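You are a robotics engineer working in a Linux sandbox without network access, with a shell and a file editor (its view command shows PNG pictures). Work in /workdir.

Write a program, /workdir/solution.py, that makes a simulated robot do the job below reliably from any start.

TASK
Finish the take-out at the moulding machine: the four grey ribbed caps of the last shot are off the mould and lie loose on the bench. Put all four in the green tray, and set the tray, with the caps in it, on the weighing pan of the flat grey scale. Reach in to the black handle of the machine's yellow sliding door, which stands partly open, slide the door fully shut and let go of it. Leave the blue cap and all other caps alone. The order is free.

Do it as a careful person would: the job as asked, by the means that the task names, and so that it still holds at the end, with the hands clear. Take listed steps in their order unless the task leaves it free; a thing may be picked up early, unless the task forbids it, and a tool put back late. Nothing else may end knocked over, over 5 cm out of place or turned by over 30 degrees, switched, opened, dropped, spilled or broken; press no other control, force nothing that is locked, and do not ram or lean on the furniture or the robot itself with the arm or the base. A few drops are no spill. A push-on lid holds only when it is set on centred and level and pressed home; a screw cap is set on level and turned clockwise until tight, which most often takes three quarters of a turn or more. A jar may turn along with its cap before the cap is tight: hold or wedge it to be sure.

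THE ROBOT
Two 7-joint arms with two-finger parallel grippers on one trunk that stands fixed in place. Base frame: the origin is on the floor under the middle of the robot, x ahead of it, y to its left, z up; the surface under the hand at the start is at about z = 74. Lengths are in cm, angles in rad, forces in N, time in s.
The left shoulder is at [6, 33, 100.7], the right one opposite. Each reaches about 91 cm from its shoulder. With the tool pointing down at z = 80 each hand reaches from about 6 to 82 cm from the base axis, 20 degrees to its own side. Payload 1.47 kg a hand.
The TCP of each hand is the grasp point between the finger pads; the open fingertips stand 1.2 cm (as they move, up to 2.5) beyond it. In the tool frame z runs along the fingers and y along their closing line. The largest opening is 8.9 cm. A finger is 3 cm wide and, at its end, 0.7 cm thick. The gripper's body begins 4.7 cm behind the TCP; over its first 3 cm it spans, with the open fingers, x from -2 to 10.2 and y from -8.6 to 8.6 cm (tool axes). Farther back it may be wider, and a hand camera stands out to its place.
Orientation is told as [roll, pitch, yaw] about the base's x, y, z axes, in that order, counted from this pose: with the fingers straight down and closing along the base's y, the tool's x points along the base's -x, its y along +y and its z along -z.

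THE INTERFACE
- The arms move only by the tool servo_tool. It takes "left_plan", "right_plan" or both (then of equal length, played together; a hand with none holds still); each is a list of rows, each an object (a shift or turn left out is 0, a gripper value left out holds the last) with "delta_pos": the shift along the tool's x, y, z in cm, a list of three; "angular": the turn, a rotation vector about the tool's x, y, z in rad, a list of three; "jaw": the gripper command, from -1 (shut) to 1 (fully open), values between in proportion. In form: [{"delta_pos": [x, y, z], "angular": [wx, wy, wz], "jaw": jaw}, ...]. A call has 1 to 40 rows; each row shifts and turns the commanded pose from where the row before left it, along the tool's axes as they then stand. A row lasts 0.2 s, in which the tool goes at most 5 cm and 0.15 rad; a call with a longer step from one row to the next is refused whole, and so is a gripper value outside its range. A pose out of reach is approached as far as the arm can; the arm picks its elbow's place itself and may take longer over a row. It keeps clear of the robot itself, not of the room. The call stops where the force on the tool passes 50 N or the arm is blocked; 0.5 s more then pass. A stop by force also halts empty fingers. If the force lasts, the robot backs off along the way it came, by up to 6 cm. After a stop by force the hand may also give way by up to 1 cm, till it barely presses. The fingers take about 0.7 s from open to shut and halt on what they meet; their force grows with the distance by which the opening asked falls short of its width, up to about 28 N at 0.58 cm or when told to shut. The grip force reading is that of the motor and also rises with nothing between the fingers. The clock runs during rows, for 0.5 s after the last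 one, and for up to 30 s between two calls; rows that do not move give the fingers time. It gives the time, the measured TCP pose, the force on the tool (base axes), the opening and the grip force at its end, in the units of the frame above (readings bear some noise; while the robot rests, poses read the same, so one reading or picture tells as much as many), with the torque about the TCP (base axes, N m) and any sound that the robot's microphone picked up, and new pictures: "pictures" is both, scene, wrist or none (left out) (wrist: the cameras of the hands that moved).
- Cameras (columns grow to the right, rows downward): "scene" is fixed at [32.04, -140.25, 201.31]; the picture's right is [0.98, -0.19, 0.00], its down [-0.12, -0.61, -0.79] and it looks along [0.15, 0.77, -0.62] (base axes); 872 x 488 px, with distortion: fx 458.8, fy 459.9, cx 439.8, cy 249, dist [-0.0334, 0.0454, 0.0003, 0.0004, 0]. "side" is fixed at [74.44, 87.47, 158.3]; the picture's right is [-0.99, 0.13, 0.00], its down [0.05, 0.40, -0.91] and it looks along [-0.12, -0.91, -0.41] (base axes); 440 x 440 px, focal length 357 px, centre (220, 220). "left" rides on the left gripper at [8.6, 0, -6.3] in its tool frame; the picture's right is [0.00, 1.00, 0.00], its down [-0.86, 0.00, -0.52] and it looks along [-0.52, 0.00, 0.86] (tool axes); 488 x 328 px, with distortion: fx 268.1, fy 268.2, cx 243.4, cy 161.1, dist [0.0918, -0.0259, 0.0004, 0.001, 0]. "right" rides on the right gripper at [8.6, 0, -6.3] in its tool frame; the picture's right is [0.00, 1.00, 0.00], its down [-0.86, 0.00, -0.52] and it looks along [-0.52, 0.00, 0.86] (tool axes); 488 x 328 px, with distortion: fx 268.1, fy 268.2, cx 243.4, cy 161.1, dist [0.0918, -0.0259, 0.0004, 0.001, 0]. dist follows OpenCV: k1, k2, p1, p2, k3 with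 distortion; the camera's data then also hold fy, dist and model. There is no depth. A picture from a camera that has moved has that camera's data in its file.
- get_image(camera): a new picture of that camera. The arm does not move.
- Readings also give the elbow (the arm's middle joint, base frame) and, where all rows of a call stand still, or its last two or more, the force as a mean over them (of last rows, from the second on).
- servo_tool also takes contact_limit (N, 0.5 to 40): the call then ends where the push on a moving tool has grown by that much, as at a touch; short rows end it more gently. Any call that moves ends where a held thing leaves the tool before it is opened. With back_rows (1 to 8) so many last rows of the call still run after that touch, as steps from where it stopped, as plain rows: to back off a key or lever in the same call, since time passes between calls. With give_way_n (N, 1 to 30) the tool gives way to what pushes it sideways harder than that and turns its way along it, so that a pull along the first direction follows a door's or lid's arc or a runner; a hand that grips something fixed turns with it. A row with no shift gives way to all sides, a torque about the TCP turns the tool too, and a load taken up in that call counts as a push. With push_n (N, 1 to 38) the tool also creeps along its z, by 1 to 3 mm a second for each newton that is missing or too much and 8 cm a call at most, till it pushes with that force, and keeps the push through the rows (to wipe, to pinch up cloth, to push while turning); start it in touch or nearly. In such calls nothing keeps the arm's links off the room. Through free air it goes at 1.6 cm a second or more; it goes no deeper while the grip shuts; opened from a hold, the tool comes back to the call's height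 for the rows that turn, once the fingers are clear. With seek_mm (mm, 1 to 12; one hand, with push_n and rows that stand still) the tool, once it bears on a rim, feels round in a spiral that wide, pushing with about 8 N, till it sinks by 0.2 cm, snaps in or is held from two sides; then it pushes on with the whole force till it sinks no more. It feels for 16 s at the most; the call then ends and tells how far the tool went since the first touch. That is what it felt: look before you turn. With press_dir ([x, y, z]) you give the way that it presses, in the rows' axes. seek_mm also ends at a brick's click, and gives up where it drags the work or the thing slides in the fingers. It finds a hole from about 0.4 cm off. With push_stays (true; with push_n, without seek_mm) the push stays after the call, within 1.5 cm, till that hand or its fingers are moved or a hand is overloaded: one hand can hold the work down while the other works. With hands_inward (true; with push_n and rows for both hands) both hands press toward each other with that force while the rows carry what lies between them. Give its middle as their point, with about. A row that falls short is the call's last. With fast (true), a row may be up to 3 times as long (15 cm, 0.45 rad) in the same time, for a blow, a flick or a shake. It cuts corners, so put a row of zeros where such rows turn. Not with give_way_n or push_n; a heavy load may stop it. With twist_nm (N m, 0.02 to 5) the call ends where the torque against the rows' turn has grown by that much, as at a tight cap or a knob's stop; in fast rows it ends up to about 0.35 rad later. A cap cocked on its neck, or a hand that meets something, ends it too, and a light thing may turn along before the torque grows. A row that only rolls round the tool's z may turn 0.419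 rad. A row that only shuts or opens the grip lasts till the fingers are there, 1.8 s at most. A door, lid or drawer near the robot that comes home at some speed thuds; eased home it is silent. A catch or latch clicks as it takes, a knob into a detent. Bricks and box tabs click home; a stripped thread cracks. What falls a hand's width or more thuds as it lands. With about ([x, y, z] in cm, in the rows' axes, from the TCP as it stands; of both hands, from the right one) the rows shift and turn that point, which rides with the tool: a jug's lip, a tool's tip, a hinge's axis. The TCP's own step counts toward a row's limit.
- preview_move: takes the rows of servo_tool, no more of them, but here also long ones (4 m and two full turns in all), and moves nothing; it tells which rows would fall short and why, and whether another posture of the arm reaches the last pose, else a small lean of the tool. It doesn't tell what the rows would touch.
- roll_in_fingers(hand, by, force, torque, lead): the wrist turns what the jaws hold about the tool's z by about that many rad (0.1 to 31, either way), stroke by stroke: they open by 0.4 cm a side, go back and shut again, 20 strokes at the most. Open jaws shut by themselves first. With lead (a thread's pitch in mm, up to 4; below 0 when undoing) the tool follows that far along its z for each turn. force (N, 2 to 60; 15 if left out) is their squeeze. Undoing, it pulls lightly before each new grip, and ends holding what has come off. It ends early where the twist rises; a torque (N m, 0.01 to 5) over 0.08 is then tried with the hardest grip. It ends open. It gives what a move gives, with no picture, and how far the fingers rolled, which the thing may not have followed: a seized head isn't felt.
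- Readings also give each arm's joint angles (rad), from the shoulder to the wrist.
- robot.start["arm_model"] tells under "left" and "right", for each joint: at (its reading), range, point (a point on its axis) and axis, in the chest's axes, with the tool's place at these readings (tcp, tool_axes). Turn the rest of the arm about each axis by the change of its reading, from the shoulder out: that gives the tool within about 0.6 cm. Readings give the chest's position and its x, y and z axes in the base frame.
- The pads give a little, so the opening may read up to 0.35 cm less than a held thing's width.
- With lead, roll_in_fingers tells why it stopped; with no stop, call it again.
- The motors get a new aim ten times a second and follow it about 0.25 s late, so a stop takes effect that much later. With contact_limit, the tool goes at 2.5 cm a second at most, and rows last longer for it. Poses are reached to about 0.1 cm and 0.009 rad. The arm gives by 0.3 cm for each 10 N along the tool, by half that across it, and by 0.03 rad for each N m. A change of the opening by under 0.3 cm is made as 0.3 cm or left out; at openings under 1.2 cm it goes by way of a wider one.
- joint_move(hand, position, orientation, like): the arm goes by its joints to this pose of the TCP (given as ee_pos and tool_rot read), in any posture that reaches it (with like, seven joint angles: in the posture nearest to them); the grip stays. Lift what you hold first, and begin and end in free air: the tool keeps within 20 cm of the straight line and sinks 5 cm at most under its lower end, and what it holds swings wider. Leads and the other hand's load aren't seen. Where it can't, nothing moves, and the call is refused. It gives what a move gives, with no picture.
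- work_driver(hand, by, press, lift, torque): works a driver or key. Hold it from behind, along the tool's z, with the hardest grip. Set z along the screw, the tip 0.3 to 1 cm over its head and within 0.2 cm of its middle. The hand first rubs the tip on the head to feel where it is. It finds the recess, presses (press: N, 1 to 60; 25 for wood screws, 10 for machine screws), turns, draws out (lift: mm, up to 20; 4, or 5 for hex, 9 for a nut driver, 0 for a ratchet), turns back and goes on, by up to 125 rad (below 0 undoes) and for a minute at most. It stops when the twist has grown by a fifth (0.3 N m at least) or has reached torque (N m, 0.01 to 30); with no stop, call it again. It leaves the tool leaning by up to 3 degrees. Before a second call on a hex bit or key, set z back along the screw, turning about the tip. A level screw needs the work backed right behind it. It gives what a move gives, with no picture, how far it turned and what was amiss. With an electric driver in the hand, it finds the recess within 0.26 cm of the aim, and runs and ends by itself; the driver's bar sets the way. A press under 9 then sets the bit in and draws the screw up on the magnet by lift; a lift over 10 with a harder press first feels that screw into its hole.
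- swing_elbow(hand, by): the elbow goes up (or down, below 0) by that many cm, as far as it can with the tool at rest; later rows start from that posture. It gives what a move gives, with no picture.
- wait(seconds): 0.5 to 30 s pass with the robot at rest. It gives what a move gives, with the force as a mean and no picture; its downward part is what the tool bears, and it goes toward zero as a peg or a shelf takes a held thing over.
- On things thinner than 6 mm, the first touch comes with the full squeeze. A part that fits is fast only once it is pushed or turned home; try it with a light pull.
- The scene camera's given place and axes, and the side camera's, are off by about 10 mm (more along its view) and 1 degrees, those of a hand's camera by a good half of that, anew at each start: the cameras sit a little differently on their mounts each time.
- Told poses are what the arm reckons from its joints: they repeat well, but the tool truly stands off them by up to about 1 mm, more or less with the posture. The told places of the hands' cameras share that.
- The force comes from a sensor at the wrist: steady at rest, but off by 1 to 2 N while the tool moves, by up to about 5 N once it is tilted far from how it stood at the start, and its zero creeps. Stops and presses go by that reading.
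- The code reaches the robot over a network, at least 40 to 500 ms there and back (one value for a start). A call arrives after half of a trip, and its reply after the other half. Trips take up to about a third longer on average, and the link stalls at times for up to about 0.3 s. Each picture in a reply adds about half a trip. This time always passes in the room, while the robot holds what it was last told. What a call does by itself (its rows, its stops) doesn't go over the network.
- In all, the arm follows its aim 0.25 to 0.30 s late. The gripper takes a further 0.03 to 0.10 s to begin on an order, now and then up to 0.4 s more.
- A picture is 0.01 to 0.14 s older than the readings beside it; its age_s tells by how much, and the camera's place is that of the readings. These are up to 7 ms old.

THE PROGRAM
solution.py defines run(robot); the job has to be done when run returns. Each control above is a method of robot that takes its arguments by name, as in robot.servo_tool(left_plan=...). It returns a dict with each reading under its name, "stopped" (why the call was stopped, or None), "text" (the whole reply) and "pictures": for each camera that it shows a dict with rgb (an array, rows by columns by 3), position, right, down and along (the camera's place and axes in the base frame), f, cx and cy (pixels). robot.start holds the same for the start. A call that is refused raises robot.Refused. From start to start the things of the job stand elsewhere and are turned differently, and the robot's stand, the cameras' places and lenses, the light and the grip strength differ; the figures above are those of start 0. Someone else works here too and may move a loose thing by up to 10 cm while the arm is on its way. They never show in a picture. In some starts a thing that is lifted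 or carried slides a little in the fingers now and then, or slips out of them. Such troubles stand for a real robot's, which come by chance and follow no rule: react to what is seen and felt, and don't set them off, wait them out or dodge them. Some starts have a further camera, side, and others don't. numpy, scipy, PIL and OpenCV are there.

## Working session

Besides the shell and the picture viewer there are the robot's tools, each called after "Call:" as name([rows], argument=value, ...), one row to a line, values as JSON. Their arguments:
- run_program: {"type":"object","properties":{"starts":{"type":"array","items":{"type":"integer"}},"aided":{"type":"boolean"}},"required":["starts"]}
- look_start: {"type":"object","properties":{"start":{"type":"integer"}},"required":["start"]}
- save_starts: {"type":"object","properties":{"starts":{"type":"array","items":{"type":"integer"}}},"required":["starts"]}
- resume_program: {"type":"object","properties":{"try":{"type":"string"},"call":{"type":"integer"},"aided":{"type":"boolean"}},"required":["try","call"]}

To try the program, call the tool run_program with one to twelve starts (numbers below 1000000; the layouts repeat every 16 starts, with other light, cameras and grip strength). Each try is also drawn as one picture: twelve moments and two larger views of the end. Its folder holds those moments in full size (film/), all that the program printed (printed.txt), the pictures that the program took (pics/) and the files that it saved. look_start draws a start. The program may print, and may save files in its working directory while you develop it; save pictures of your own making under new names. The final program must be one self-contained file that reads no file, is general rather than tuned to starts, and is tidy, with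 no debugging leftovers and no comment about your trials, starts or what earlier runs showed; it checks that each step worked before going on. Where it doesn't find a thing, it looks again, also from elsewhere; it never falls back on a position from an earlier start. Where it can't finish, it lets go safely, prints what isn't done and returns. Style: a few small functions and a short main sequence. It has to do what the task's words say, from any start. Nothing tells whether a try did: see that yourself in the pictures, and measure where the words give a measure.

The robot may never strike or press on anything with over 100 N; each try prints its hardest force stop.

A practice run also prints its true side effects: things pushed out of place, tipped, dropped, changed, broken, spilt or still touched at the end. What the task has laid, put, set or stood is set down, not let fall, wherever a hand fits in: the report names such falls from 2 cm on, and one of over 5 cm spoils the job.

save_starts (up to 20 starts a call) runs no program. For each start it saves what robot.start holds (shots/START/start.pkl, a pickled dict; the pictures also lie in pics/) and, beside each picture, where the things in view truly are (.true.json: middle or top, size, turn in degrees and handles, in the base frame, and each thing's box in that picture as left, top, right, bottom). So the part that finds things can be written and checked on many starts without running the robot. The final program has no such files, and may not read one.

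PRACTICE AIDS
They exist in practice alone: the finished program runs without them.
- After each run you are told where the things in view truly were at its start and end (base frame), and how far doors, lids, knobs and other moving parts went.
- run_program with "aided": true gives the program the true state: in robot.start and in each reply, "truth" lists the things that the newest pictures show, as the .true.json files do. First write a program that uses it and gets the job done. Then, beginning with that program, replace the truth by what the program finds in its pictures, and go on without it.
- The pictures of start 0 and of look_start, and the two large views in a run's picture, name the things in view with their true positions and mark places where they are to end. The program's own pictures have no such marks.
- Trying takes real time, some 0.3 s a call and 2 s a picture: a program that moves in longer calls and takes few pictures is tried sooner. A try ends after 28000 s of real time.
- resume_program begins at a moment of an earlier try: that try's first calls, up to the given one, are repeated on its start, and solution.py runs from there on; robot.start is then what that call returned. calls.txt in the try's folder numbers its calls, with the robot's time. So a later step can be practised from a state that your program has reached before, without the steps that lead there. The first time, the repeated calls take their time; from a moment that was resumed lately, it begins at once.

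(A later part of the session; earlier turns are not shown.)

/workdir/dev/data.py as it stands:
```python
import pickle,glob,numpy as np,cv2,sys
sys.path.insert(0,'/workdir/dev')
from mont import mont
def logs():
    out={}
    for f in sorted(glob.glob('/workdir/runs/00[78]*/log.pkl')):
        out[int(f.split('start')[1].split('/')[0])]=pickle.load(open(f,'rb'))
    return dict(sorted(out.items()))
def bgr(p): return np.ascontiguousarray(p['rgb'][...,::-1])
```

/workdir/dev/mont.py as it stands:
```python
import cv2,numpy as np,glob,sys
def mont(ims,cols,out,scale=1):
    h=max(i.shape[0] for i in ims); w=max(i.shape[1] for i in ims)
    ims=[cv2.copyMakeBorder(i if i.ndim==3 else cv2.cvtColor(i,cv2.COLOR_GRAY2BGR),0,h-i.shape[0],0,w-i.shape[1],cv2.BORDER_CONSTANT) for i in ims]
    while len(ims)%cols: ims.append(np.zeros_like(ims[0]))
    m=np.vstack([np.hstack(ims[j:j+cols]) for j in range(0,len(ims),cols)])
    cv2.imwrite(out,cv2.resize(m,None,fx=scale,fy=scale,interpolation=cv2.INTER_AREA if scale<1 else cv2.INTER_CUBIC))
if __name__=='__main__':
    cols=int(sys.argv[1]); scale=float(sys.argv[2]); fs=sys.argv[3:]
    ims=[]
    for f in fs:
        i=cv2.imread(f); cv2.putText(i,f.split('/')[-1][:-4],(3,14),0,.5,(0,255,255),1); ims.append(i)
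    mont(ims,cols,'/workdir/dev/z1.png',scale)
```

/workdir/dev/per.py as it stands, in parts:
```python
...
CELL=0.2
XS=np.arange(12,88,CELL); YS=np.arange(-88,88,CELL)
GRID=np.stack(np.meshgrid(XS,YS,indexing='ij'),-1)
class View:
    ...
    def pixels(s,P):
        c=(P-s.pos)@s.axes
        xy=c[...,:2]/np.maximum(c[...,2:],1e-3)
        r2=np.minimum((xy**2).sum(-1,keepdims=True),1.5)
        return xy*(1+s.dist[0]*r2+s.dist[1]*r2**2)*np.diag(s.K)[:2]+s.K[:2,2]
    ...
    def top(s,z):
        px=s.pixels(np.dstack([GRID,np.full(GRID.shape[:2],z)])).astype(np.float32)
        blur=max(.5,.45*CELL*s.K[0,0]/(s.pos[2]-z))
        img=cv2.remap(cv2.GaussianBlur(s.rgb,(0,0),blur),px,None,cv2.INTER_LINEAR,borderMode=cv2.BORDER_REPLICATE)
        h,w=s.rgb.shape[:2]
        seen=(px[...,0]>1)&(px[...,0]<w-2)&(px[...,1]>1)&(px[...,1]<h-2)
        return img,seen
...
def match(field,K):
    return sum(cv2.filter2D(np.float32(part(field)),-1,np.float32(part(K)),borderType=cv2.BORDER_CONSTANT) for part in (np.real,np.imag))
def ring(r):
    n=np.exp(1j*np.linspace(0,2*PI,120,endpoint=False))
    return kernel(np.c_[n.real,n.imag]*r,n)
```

View /workdir/dev/z1.png

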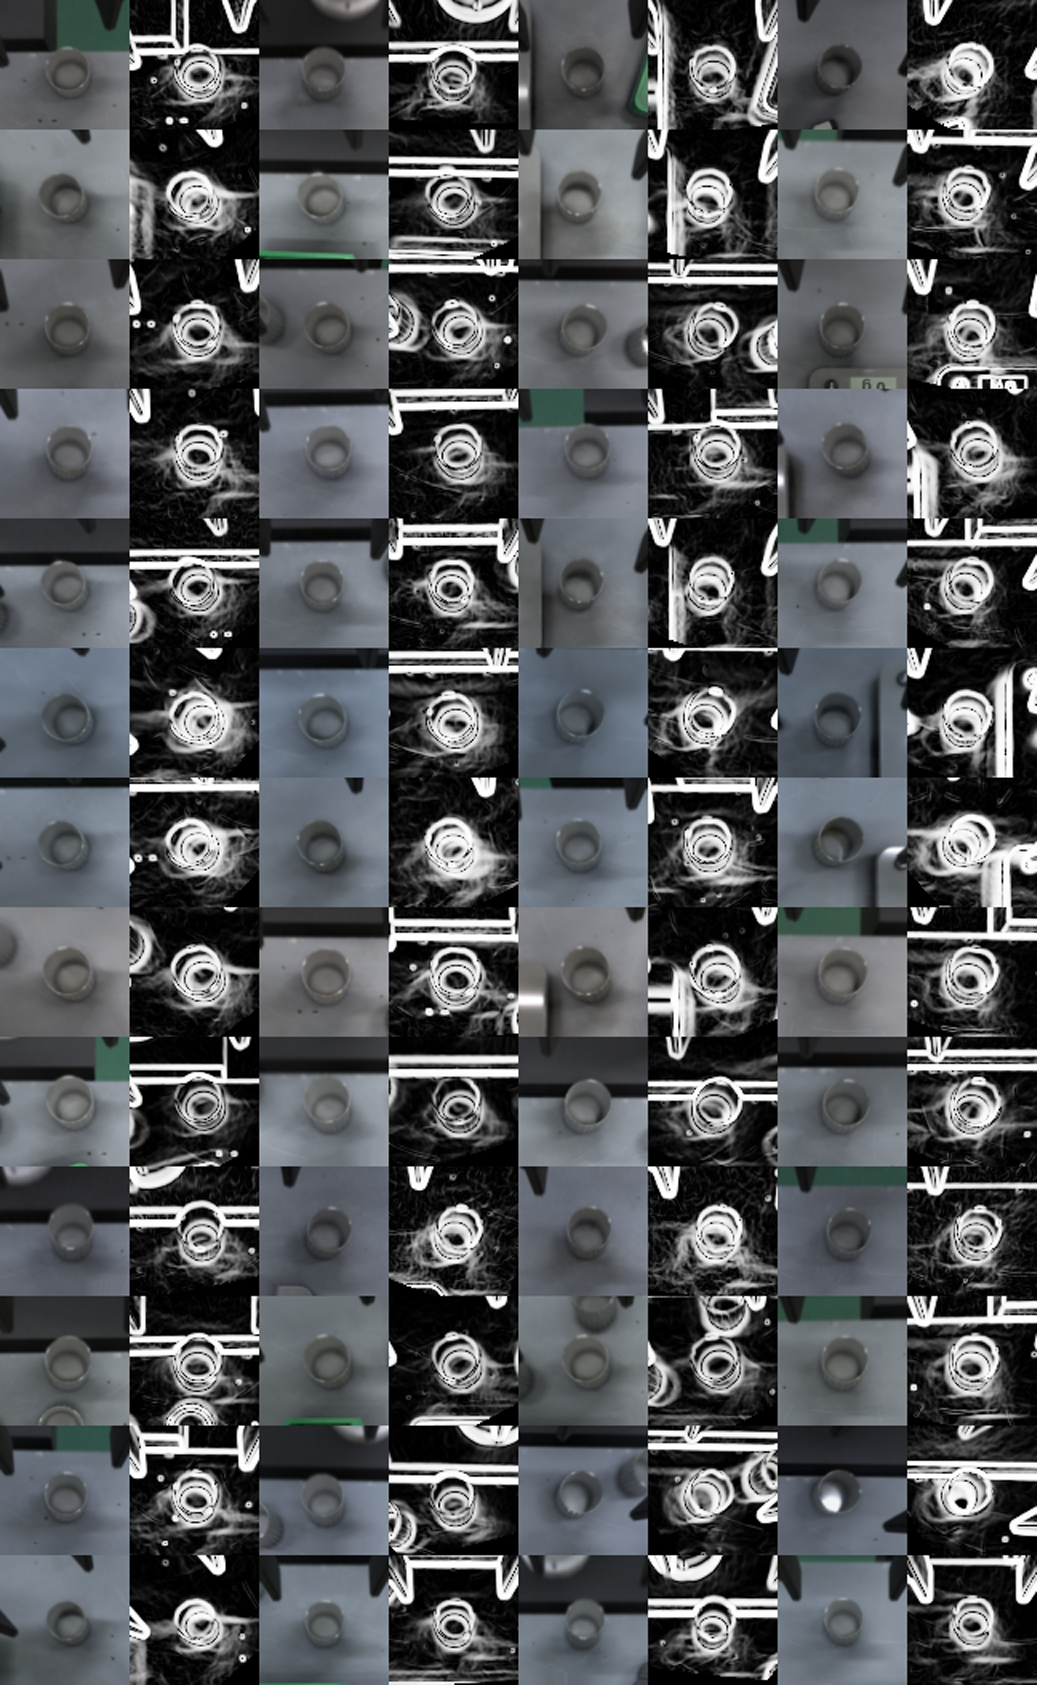

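```bash
cd /workdir/dev && cat >> per.py <<'E'
def field2(s,z,k=3,sig=.8):
    if not hasattr(s,'J'):
        img=cv2.GaussianBlur(np.log(s.rgb+20),(0,0),sig)
        g=cv2.Sobel(img,-1,1,0)+1j*cv2.Sobel(img,-1,0,1)
        J=(g*g).sum(-1); J=J/(abs(J)+k*k*np.median(abs(J)))
        s.J=np.float32(np.dstack([J.real,J.imag]))
    px=s.pixels(np.dstack([GRID,np.full(GRID.shape[:2],z)])).astype(np.float32)
    blur=.35*CELL*s.K[0,0]/(s.pos[2]-z)
    J=cv2.remap(cv2.GaussianBlur(s.J,(0,0),blur),px,None,cv2.INTER_LINEAR)@[1,1j]
    n=np.sqrt(J).conj(); w=px@[1,1j]
    d=(n*np.gradient(w,axis=0)).real+1j*(n*np.gradient(w,axis=1)).real
    return abs(J)*d*d/(abs(d)**2+1e-9)
View.field=field2
E
cat > t1.py <<'E'
from data import *; from per import *
import time
L=logs()
def idx(p): return (int(round((p[0]-XS[0])/CELL)),int(round((p[1]-YS[0])/CELL)))
ims=[]
for s,l in L.items():
    out=[]
    for e in l:
        if e['tag']!='cap': continue
        v=View(e['pic']); t=time.time()
        F=v.field(76.6); B=v.field(74.1)
        i,j=idx(e['pose']); W=np.s_[i-40:i+41,j-40:j+41]
        best=[]
        for r in np.arange(2.5,3.2,.05):
            S=(match(F[W],ring(r))*.6+.4*match(B[W],ring(r-.1)))[28:53,28:53]; a=np.unravel_index(S.argmax(),S.shape); best.append((S.max(),r,(a[0]-12)*CELL,(a[1]-12)*CELL))
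        b=max(best); d=e['axes'][:2,:2].T@b[2:]
        out.append('%.2f r%.2f (%.1f %.1f)'%(b[0],b[1],*d))
        im=np.uint8(v.top(76.6)[0][W][...,::-1]); ims+= [im,cv2.cvtColor(np.uint8(abs(F[W])*255),cv2.COLOR_GRAY2BGR)]
    print(s,*out,sep=' | ')
mont(ims[:48],8,'z1.png',2)
E
time python3 t1.py
```

```text
1 | 0.51 r2.65 (0.7 -0.2) | 0.43 r2.65 (0.6 -0.0) | 0.45 r2.65 (0.4 0.0) | 0.47 r2.65 (0.3 0.1)
3 | 0.57 r2.70 (-0.1 0.4) | 0.49 r2.70 (-0.1 0.6) | 0.50 r2.65 (-0.1 0.4) | 0.54 r2.65 (-0.2 0.7)
5 | 0.55 r2.70 (0.3 -0.4) | 0.56 r2.70 (0.4 -0.2) | 0.53 r2.75 (0.2 -0.4) | 0.56 r2.70 (0.4 -0.1)
7 | 0.51 r2.75 (-0.6 -0.6) | 0.50 r2.75 (-0.6 -0.8) | 0.50 r2.80 (-0.8 -0.5) | 0.49 r2.70 (-0.7 -0.8)
10 | 0.48 r2.65 (-0.1 0.2) | 0.48 r2.60 (-0.2 0.2) | 0.46 r2.65 (-0.1 0.2) | 0.47 r2.65 (-0.1 0.3)
11 | 0.63 r2.90 (0.4 0.5) | 0.61 r2.90 (0.5 0.4) | 0.56 r2.95 (0.1 0.2) | 0.55 r2.85 (0.6 0.5)
12 | 0.55 r2.75 (-0.2 0.4) | 0.56 r2.70 (-0.3 0.5) | 0.60 r2.70 (-0.1 0.6) | 0.57 r2.80 (-0.1 0.4)
14 | 0.54 r2.95 (-0.0 -0.3) | 0.53 r3.00 (0.0 -0.2) | 0.51 r3.00 (-0.1 -0.3) | 0.54 r3.00 (0.0 0.0)
15 | 0.58 r2.90 (-0.1 -0.7) | 0.48 r2.85 (-0.3 -0.5) | 0.59 r2.85 (-0.0 -0.6) | 0.54 r2.80 (0.0 -0.4)
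16 | 0.38 r2.75 (-0.4 -0.9) | 0.41 r2.70 (-0.4 -0.5) | 0.46 r2.65 (-0.3 -0.8) | 0.42 r2.65 (-0.2 -0.8)
20 | 0.55 r2.85 (-0.2 -0.4) | 0.49 r2.80 (0.0 -0.4) | 0.52 r2.80 (-0.1 -0.3) | 0.54 r2.80 (-0.2 -0.1)
24 | 0.62 r2.55 (0.4 -0.2) | 0.54 r2.60 (0.5 0.3) | 0.55 r2.60 (0.3 -0.0) | 0.62 r2.60 (0.4 0.0)
29 | 0.50 r2.50 (0.3 -0.0) | 0.48 r2.50 (0.2 0.0) | 0.47 r2.50 (-0.0 -0.2) | 0.50 r2.50 (-0.2 -0.2)
real	0m6.381s
user	0m6.534s
sys	0m0.223s
```

View /workdir/dev/z1.png

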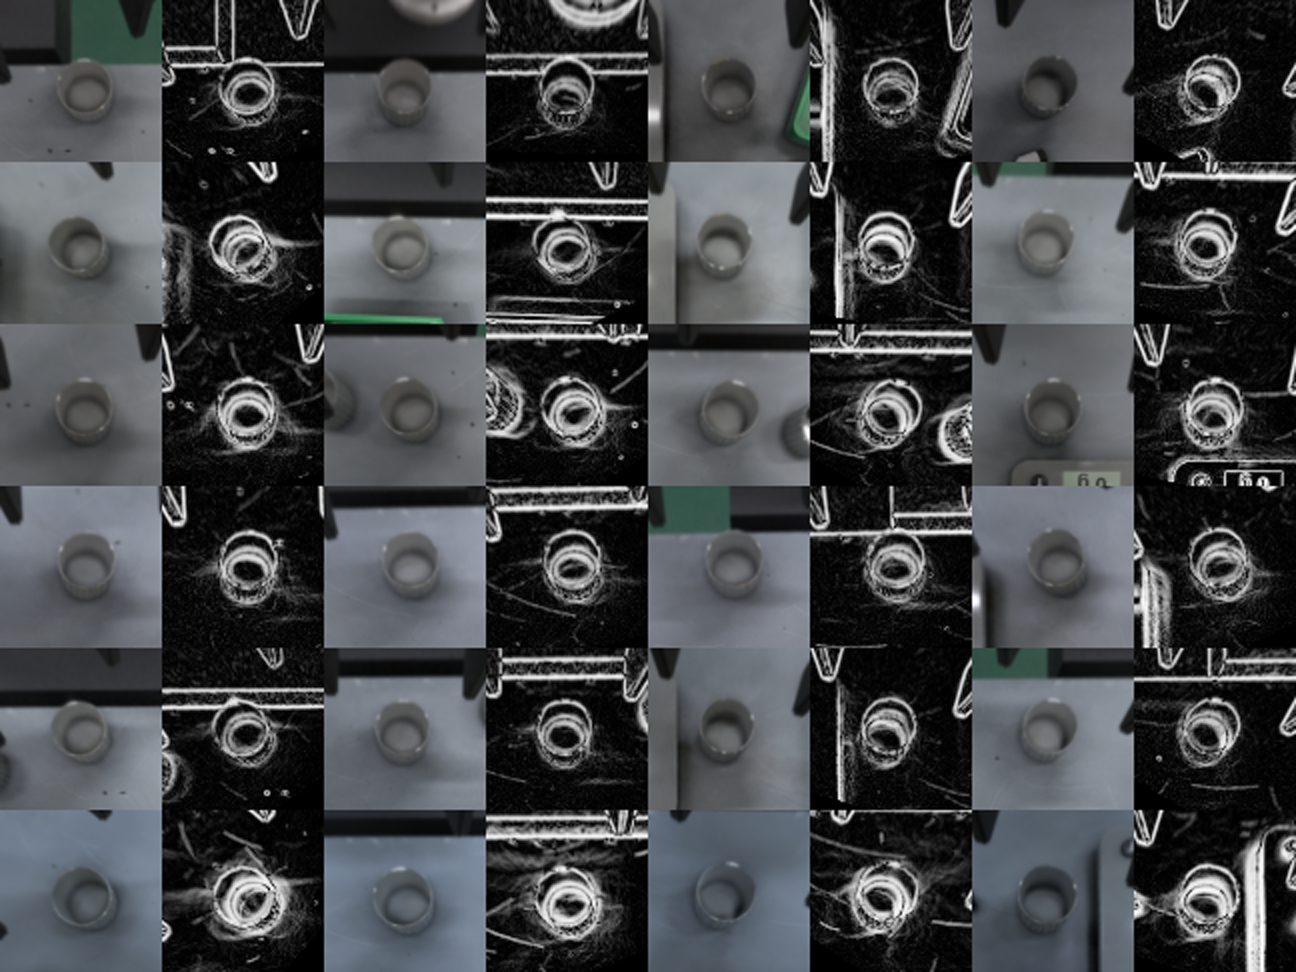

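```bash
cd /workdir/dev && cat > t2.py <<'E'
from data import *; from per import *
L=logs()
ims=[]
for s,l in L.items():
    for k in (5,7):
        e=l[k]; i=bgr(e['pic'])
        i=np.uint8(255*(i/255.)**.6)
        ims.append(np.hstack([i[170:328,50:190],i[170:328,300:440]]))
mont(ims,5,'z1.png',1.15)
E
python3 t2.py
```

```text
(no output)
```

View /workdir/dev/z1.png

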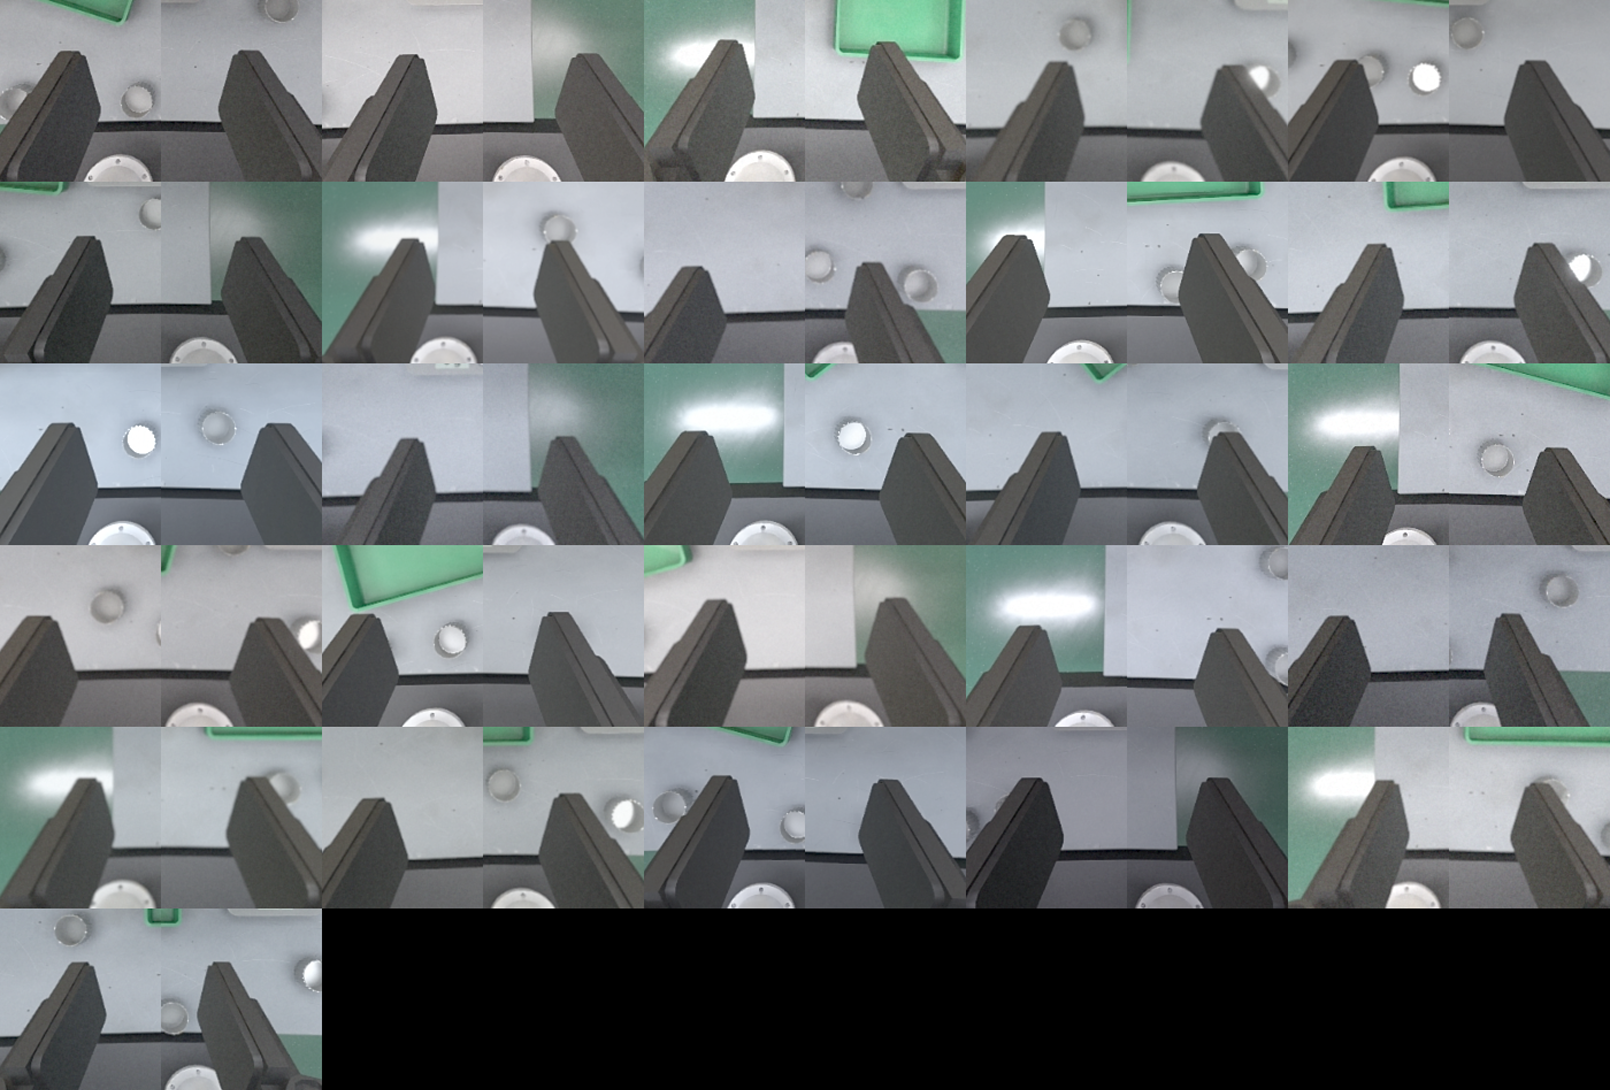

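```bash
cd /workdir/dev && cat >> per.py <<'E'
TIPS=np.array([[1.5,-4.8,1.25],[1.5,4.8,1.25]])
MOUNT=np.array([8.6,0,-6.3]); c_,s_=np.cos(.543),np.sin(.543)
MAX=np.array([[0,1,0],[-c_,0,-s_],[-s_,0,c_]]).T
def tip_pixels(opened,shut):
    d=np.log(cv2.GaussianBlur(np.float32(shut),(0,0),1)+15)-np.log(cv2.GaussianBlur(np.float32(opened),(0,0),1)+15)
    m=cv2.morphologyEx(np.uint8(d.max(-1)>.25),cv2.MORPH_OPEN,np.ones((5,5)))
    n,lab,st,cen=cv2.connectedComponentsWithStats(m)
    out=[]
    for side in (-1,1):
        k=max((k for k in range(1,n) if (cen[k,0]-m.shape[1]/2)*side>0),key=lambda k:st[k,4])
        r,c=np.nonzero(lab==k)
        out.append([c[r<r.min()+5].mean(),r.min()])
    return np.array(out)
def shift_from(v,px,tips=TIPS):
    rays=v.rays(px)@v.axes
    want=(tips-MOUNT)@MAX
    P=np.array([np.eye(3)-np.outer(r,r)/(r@r) for r in rays])
    return np.linalg.solve(P.sum(0),np.einsum('nij,nj->i',P,want))
def calib(l,tips=TIPS):
    return {l[a]['hand']:shift_from(View(l[a]['pic']),tip_pixels(l[a]['pic']['rgb'],l[b]['pic']['rgb']),tips) for a,b in ((5,4),(7,6))}
E
cat > t3.py <<'E'
from data import *; from per import *
L=logs(); A=[]
for s,l in L.items():
    for a,b,c,d in ((0,1,5,4),(2,3,7,6)):
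        o=[]
        for x,y in ((a,b),(c,d)):
            px=tip_pixels(l[x]['pic']['rgb'],l[y]['pic']['rgb']); sh=shift_from(View(l[x]['pic']),px); o+=[px.round(0).ravel(),sh.round(2)]
        A.append(sh); print(s,l[a]['hand'][0],*o)
print(np.mean(A,0),np.std(A,0))
def idx(p): return (int(round((p[0]-XS[0])/CELL)),int(round((p[1]-YS[0])/CELL)))
R=[]
for s,l in L.items():
    out=[]; C=calib(l)
    caps=np.array([t['centre'][:2] for n,t in l[-1]['truth'].items() if 'moulded cap' in n])
    for e in l:
        if e['tag']!='cap': continue
        v=View(e['pic'],C[e['hand']])
        F=v.field(76.6); B=v.field(74.1)
        i,j=idx(e['pose']); W=np.s_[i-40:i+41,j-40:j+41]
        best=[]
        for r in np.arange(2.5,3.2,.05):
            S=(match(F[W],ring(r))*.6+.4*match(B[W],ring(r-.1)))[28:53,28:53]; a=np.unravel_index(S.argmax(),S.shape); best.append((S.max(),r,XS[i+a[0]-12],YS[j+a[1]-12]))
        b=max(best); d=b[2:]-caps[np.linalg.norm(caps-b[2:],axis=1).argmin()]; d=e['axes'][:2,:2].T@d
        out.append('%.2f r%.2f (%.1f %.1f)'%(b[0],b[1],*d)); R.append([b[1],*d])
    print(s,*out,sep=' | ')
print(np.mean(R,0),np.std(R,0))
E
python3 t3.py
```

```text
1 l [110. 214. 376. 213.] [0.02 0.29 0.25] [110. 214. 376. 213.] [0.02 0.29 0.23]
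1 r [125. 217. 390. 216.] [-0.5   0.17  0.2 ] [125. 217. 391. 216.] [-0.5   0.17  0.2 ]
3 l [122. 204. 370. 206.] [-0.1   0.48 -0.46] [123. 204. 390. 283.] [-0.22 -0.52  0.89]
3 r [129. 222. 392. 226.] [-0.59 -0.12  0.1 ] [130. 223. 392. 226.] [-0.61 -0.15  0.05]
5 l [100. 221. 390. 289.] [ 0.15 -0.75  1.36] [100. 221. 374. 222.] [0.21 0.07 0.51]
5 r [111. 284. 377. 217.] [-0.21 -0.83  0.7 ] [124. 217. 377. 217.] [-0.27  0.06 -0.27]
7 l [126. 219. 366. 220.] [-0.1  -0.15 -0.78] [126. 218. 366. 221.] [-0.09 -0.16 -0.84]
7 r [ 90. 293. 358. 240.] [ 0.51 -1.47  0.48] [ 89. 293. 358. 239.] [ 0.52 -1.43  0.52]
10 l [ 92. 216. 371. 214.] [0.4  0.32 0.65] [ 92. 216. 371. 215.] [0.4  0.31 0.67]
10 r [127. 223. 381. 222.] [-0.39 -0.14 -0.23] [127. 223. 381. 223.] [-0.39 -0.16 -0.23]
11 l [104. 221. 402. 222.] [-0.29  0.24  1.26] [104. 221. 402. 222.] [-0.29  0.23  1.25]
11 r [126. 235. 370. 233.] [-0.18 -0.68 -0.64] [126. 234. 371. 233.] [-0.18 -0.66 -0.63]
12 l [ 93. 229. 403. 290.] [ 0.05 -0.74  1.79] [ 94. 228. 399. 290.] [ 0.1  -0.76  1.7 ]
12 r [124. 229. 389. 230.] [-0.44 -0.3   0.18] [113. 287. 388. 229.] [-0.38 -1.04  0.85]
14 l [117. 242. 396. 293.] [-0.25 -1.36  0.83] [116. 242. 397. 294.] [-0.26 -1.36  0.87]
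14 r [ 81. 288. 393. 232.] [ 0.04 -0.76  1.8 ] [ 77. 288. 393. 232.] [ 0.09 -0.72  1.89]
15 l [ 85. 229. 365. 228.] [ 0.61 -0.13  0.7 ] [ 85. 229. 365. 228.] [ 0.61 -0.13  0.69]
15 r [113. 216. 378. 216.] [-0.07  0.19  0.21] [113. 216. 378. 215.] [-0.07  0.21  0.19]
16 l [105. 239. 392. 296.] [ 0.03 -1.23  1.15] [105. 239. 392. 296.] [ 0.03 -1.24  1.13]
16 r [ 85. 289. 353. 229.] [ 0.66 -1.17  0.57] [ 82. 290. 353. 229.] [ 0.7  -1.14  0.68]
20 l [126. 213. 382. 212.] [-0.37  0.25 -0.13] [125. 214. 382. 213.] [-0.36  0.22 -0.14]
20 r [ 95. 231. 376. 227.] [ 0.27 -0.14  0.73] [ 95. 231. 375. 227.] [ 0.28 -0.14  0.71]
24 l [117. 212. 372. 215.] [-0.03  0.2  -0.19] [117. 211. 372. 214.] [-0.03  0.24 -0.2 ]
24 r [106. 214. 379. 214.] [0.04 0.31 0.45] [107. 213. 378. 213.] [0.04 0.35 0.44]
29 l [134. 216. 378. 218.] [-0.48 -0.02 -0.66] [134. 216. 378. 219.] [-0.47 -0.04 -0.63]
29 r [118. 217. 353. 216.] [ 0.32 -0.09 -1.06] [119. 216. 352. 216.] [ 0.33 -0.09 -1.16]
[-0.03109806 -0.29262291  0.3609354 ] [0.34578735 0.55631389 0.73184778]
1 | 0.50 r2.65 (0.1 0.0) | 0.43 r2.65 (0.2 -0.0) | 0.46 r2.60 (0.2 -0.1) | 0.47 r2.60 (0.3 0.1)
3 | 0.56 r2.65 (0.1 -0.1) | 0.48 r2.65 (-0.0 0.1) | 0.51 r2.65 (0.1 0.1) | 0.54 r2.60 (0.1 0.1)
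5 | 0.56 r2.60 (0.1 0.0) | 0.55 r2.65 (0.1 0.1) | 0.53 r2.60 (0.3 -0.1) | 0.57 r2.60 (0.2 -0.0)
7 | 0.52 r2.50 (1.1 -0.1) | 0.51 r2.50 (1.1 -0.0) | 0.50 r2.50 (1.0 -0.1) | 0.49 r2.50 (1.1 -0.0)
10 | 0.48 r2.70 (-0.0 -0.1) | 0.47 r2.65 (-0.0 -0.1) | 0.45 r2.65 (0.1 -0.1) | 0.48 r2.65 (0.1 -0.0)
11 | 0.62 r2.65 (0.2 0.2) | 0.59 r2.65 (0.1 0.0) | 0.54 r2.65 (0.1 0.1) | 0.53 r2.65 (0.1 0.2)
12 | 0.56 r2.50 (1.0 -0.1) | 0.57 r2.50 (1.0 0.0) | 0.59 r2.50 (1.1 0.1) | 0.59 r2.50 (1.1 0.0)
14 | 0.55 r2.50 (1.2 -0.1) | 0.52 r2.50 (1.0 -0.1) | 0.48 r2.50 (1.1 -0.2) | 0.52 r2.50 (1.1 -0.1)
15 | 0.57 r2.70 (0.1 -0.0) | 0.49 r2.70 (0.1 0.0) | 0.58 r2.65 (0.2 0.0) | 0.55 r2.65 (0.2 0.1)
16 | 0.36 r2.50 (1.2 0.0) | 0.40 r2.50 (1.2 -0.2) | 0.43 r2.50 (1.1 -0.0) | 0.39 r2.50 (1.2 -0.1)
20 | 0.53 r2.70 (-0.0 -0.1) | 0.49 r2.65 (0.0 -0.1) | 0.50 r2.65 (0.2 0.1) | 0.56 r2.65 (0.1 -0.1)
24 | 0.62 r2.60 (0.2 0.0) | 0.51 r2.70 (0.0 -0.0) | 0.55 r2.65 (0.2 -0.1) | 0.61 r2.65 (0.2 0.1)
29 | 0.55 r2.60 (0.2 0.1) | 0.55 r2.55 (0.1 0.1) | 0.49 r2.60 (0.0 0.2) | 0.55 r2.55 (0.1 0.1)
[ 2.59615385  0.4181322  -0.00356385] [0.07128367 0.46227853 0.09906856]
```

```bash
cd /workdir/dev && sed -i 's/k=max((k for k in range(1,n) if (cen\[k,0\]-m.shape\[1\]\/2)\*side>0),key=lambda k:st\[k,4\])/k=min((k for k in range(1,n) if (cen[k,0]-m.shape[1]\/2)*side>0 and st[k,4]>400),key=lambda k:st[k,1])/; s/TIPS=np.array(\[\[1.5,-4.8,1.25\],\[1.5,4.8,1.25\]\])/TIPS=np.array([[1.37,-4.8,1.25],[1.37,4.8,1.25]])/' per.py && python3 t3.py | tail -15
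cat > t4.py <<'E'
from data import *; from per import *
from scipy.ndimage import maximum_filter
L=logs()
def capscore(v,rr=2.7):
    return match(v.field(76.6),ring(rr))*.6+.4*match(v.field(74.1),ring(rr-.1))
ims=[]
for s,l in L.items():
    C=calib(l); T=l[-1]['truth']
    caps=np.array([t['centre'][:2] for n,t in T.items() if 'moulded cap' in n])
    V=[View(e['pic'],C[e['hand']]) for e in l if e['tag']=='survey']
    SS=np.array([capscore(v) for v in V]); S=SS.max(0)
    pk=np.argwhere((S==maximum_filter(S,41))&(S>.15)); pk=pk[np.argsort(-S[tuple(pk.T)])][:8]
    o=[]
    for i,j in pk:
        p=GRID[i,j]; d=np.linalg.norm(caps-p,axis=1).min()
        o.append('%.2f %s'%(S[i,j],'ok%.1f'%d if d<3 else '(%d,%d)'%(p[0],p[1]-T['bench scale']['centre'][1])))
    print(s,*o,sep=' | ')
    if len(ims)<4: ims.append(np.uint8(np.clip(S*400,0,255))[::-1,::-1])
mont(ims,2,'z1.png',1)
E
time python3 t4.py
```

```text
[-0.03374797  0.0557862   0.25455182] [0.36058753 0.32015394 0.65687819]
1 | 0.50 r2.65 (0.1 0.0) | 0.44 r2.65 (-0.0 -0.0) | 0.45 r2.60 (0.0 -0.1) | 0.47 r2.65 (-0.0 -0.0)
3 | 0.59 r2.65 (-0.1 0.1) | 0.49 r2.65 (-0.0 0.1) | 0.50 r2.65 (-0.1 -0.1) | 0.54 r2.60 (-0.1 0.1)
5 | 0.58 r2.60 (0.1 0.0) | 0.57 r2.60 (0.1 0.1) | 0.53 r2.60 (0.1 0.0) | 0.55 r2.60 (0.2 -0.0)
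7 | 0.51 r2.60 (0.1 -0.1) | 0.51 r2.65 (0.1 0.1) | 0.50 r2.65 (0.0 -0.0) | 0.49 r2.60 (-0.0 0.1)
10 | 0.47 r2.65 (-0.0 -0.1) | 0.49 r2.65 (-0.0 -0.1) | 0.45 r2.65 (0.1 -0.1) | 0.48 r2.70 (-0.1 0.0)
11 | 0.64 r2.65 (0.1 0.1) | 0.61 r2.65 (0.1 0.0) | 0.57 r2.65 (0.1 0.1) | 0.54 r2.65 (0.1 0.2)
12 | 0.57 r2.70 (0.0 -0.0) | 0.58 r2.65 (-0.1 -0.0) | 0.59 r2.65 (0.1 0.0) | 0.59 r2.70 (0.1 -0.1)
14 | 0.55 r2.60 (0.2 -0.1) | 0.53 r2.60 (0.0 -0.0) | 0.49 r2.60 (0.2 -0.1) | 0.53 r2.60 (0.1 0.1)
15 | 0.56 r2.75 (-0.1 0.0) | 0.48 r2.70 (-0.1 -0.0) | 0.59 r2.70 (0.0 0.1) | 0.54 r2.65 (-0.0 0.2)
16 | 0.38 r2.70 (0.0 -0.0) | 0.41 r2.65 (0.2 -0.1) | 0.47 r2.65 (0.1 -0.1) | 0.40 r2.60 (0.2 -0.1)
20 | 0.54 r2.65 (-0.0 -0.1) | 0.48 r2.65 (0.0 -0.1) | 0.53 r2.65 (0.0 -0.0) | 0.55 r2.65 (0.1 -0.1)
24 | 0.62 r2.60 (0.0 -0.0) | 0.51 r2.70 (0.0 -0.0) | 0.56 r2.65 (0.1 0.1) | 0.60 r2.65 (-0.0 -0.0)
29 | 0.52 r2.55 (-0.1 0.2) | 0.56 r2.55 (-0.1 0.1) | 0.48 r2.60 (-0.2 0.0) | 0.55 r2.55 (-0.1 0.1)
[2.63846154 0.02303732 0.00659046] [0.04115564 0.0914525  0.08574442]
1 | 0.71 ok0.7 | 0.67 ok0.8 | 0.58 ok0.2 | 0.57 ok0.2 | 0.49 (70,29) | 0.42 (13,52) | 0.39 (13,-13) | 0.39 (13,18)
3 | 0.75 ok0.5 | 0.72 ok0.3 | 0.69 ok1.1 | 0.59 (17,91) | 0.57 (17,57) | 0.56 (17,106) | 0.55 (17,72) | 0.53 (70,26)
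5 | 0.83 ok0.5 | 0.78 ok0.3 | 0.76 ok0.4 | 0.69 ok0.3 | 0.49 (71,28) | 0.45 (14,-45) | 0.44 (14,-25) | 0.43 (13,-10)
7 | 0.79 ok0.8 | 0.72 (14,92) | 0.70 ok0.8 | 0.68 ok0.3 | 0.66 (14,58) | 0.65 (14,107) | 0.60 (14,73) | 0.58 ok0.1
10 | 0.74 ok0.9 | 0.73 ok0.2 | 0.68 ok0.9 | 0.52 (30,111) | 0.48 ok0.5 | 0.47 (70,27) | 0.46 (13,90) | 0.46 (29,123)
11 | 0.77 ok0.9 | 0.73 ok0.1 | 0.66 ok0.7 | 0.56 ok0.4 | 0.51 (71,27) | 0.33 (42,6) | 0.30 (58,-25) | 0.30 (15,-2)
12 | 0.80 ok0.6 | 0.73 ok0.7 | 0.63 ok0.5 | 0.50 (71,27) | 0.48 (31,119) | 0.44 ok0.5 | 0.44 (31,89) | 0.41 (31,100)
14 | 0.77 ok1.7 | 0.71 ok0.2 | 0.64 ok0.4 | 0.61 ok0.8 | 0.44 (70,28) | 0.43 (31,116) | 0.36 (31,97) | 0.34 (43,6)
15 | 0.76 ok0.4 | 0.74 ok0.8 | 0.73 ok0.4 | 0.71 ok0.9 | 0.50 (70,27) | 0.42 (14,-58) | 0.41 (13,-42) | 0.40 (13,-8)
16 | 0.67 ok0.6 | 0.62 ok0.5 | 0.59 ok1.1 | 0.49 (30,119) | 0.48 (70,28) | 0.44 ok1.0 | 0.42 (30,90) | 0.40 (30,101)
20 | 0.83 ok0.6 | 0.76 ok1.1 | 0.74 ok0.4 | 0.67 (14,104) | 0.67 (14,71) | 0.65 ok0.4 | 0.64 (14,90) | 0.59 (14,56)
24 | 0.75 ok0.4 | 0.70 ok1.1 | 0.70 ok0.8 | 0.69 ok1.0 | 0.60 (14,52) | 0.60 (14,37) | 0.54 (15,18) | 0.53 (14,3)
29 | 0.77 ok0.8 | 0.67 ok0.9 | 0.64 ok0.8 | 0.62 ok0.8 | 0.59 (14,98) | 0.56 (16,7) | 0.55 (16,41) | 0.55 (15,50)
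real	0m6.929s
user	0m6.463s
sys	0m0.817s
```

View /workdir/dev/z1.png

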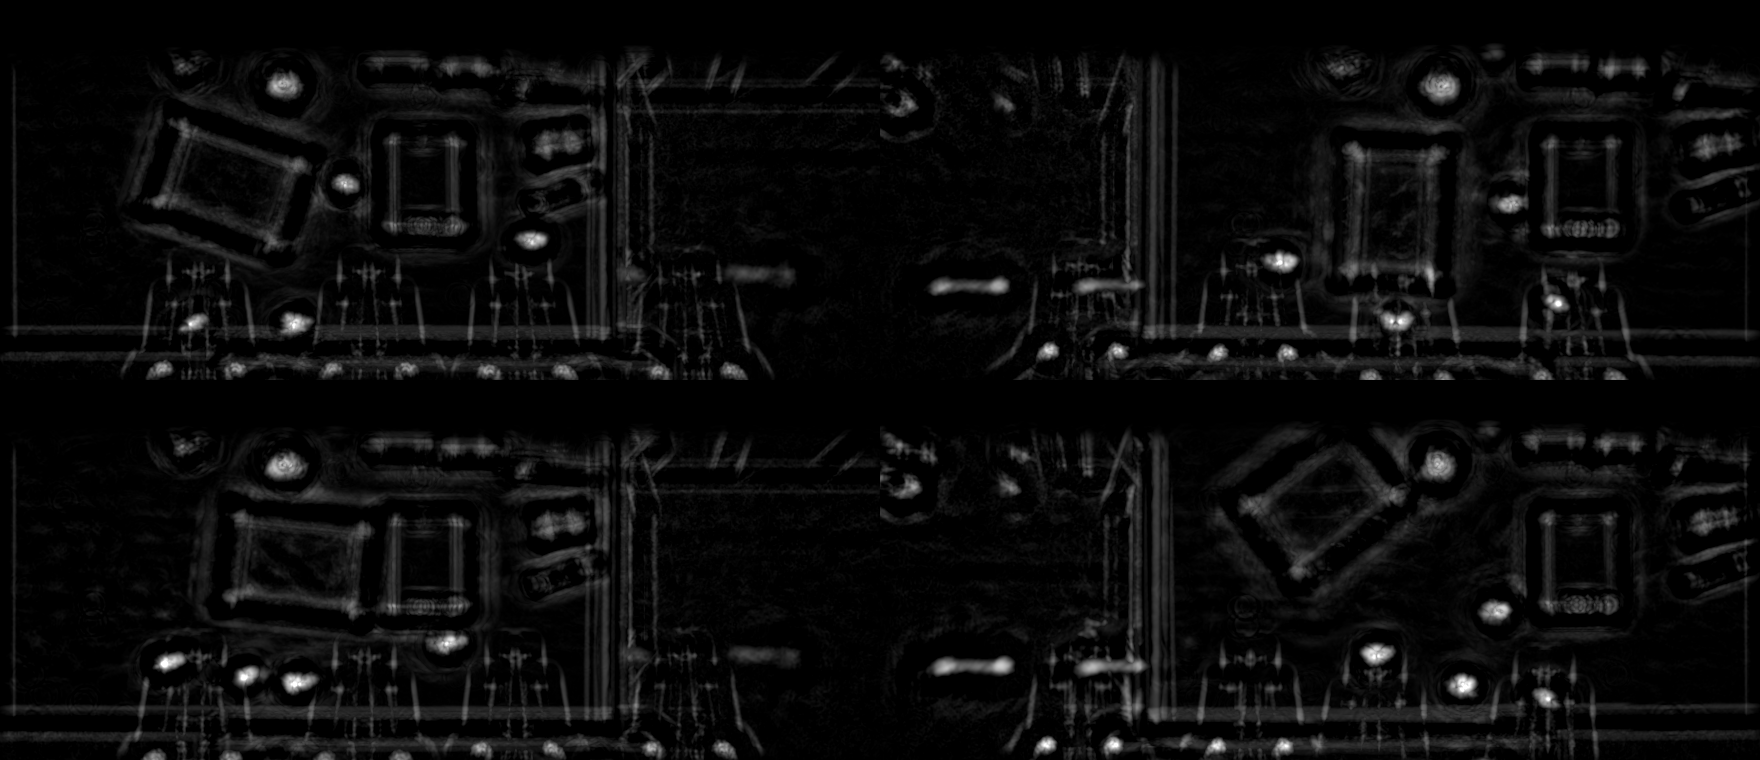

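```bash
cd /workdir/dev && cat > t5.py <<'E'
from data import *; from per import *
L=logs()
def idx(p): return (int(round((p[0]-XS[0])/CELL)),int(round((p[1]-YS[0])/CELL)))
ims=[]; acc=[]
for s,l in L.items():
    C=calib(l); T=l[-1]['truth']
    e=[e for e in l if e['tag']=='scale'][0]; v=View(e['pic'],C[e['hand']])
    i,j=idx(T['bench scale']['centre']); W=np.s_[i-70:i+71,j-60:j+61]
    ims.append(np.uint8(v.top(75.8)[0][W][::-1,::-1,::-1])); acc.append(abs(v.field(75.8)[W])[::-1,::-1])
a=cv2.cvtColor(np.uint8(np.mean(acc,0)*255),cv2.COLOR_GRAY2BGR)
ims=ims[:4]+[a]
for s,l in list(L.items())[:5]:
    C=calib(l); T=l[-1]['truth']
    e=[e for e in l if e['tag']=='tray'][0]; v=View(e['pic'],C[e['hand']])
    t=T['green cap tray']; i,j=idx(t['centre']); im=v.top(77.5)[0]
    M=cv2.getRotationMatrix2D((j,i),-t['yaw'],1); M[:,2]+=[60-j,85-i]
    ims.append(np.uint8(cv2.warpAffine(im,M,(121,171))[...,::-1]))
mont(ims,5,'z1.png',3)
E
python3 t5.py
```

```text
(no output)
```

View /workdir/dev/z1.png

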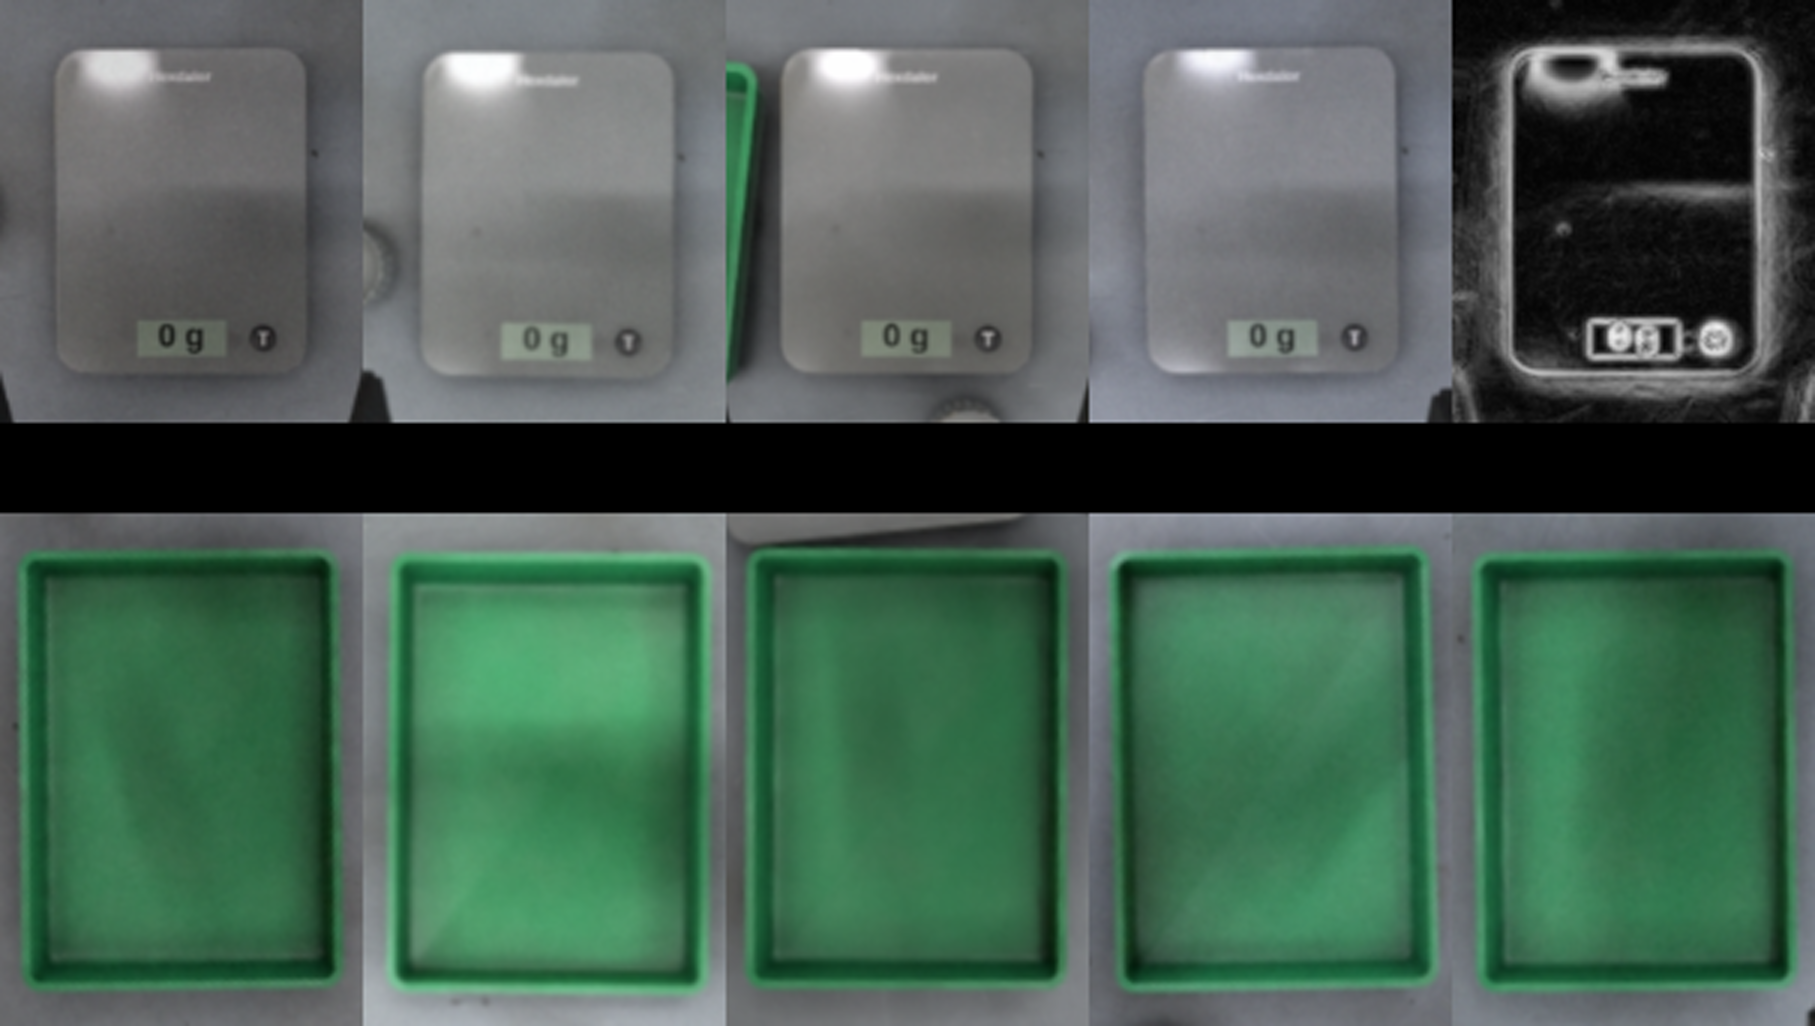

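```bash
cd /workdir/dev && cat > t6.py <<'E'
from data import *; from per import *
L=logs(); ims=[]
for s in (3,5,12,16,20,24):
    for e in L[s]:
        if e['tag'].startswith('door'):
            i=bgr(e['pic']); cv2.putText(i,str(s),(3,14),0,.5,(0,255,255),1); ims.append(i)
mont(ims,4,'z1.png',.85)
E
python3 t6.py
```

```text
(no output)
```

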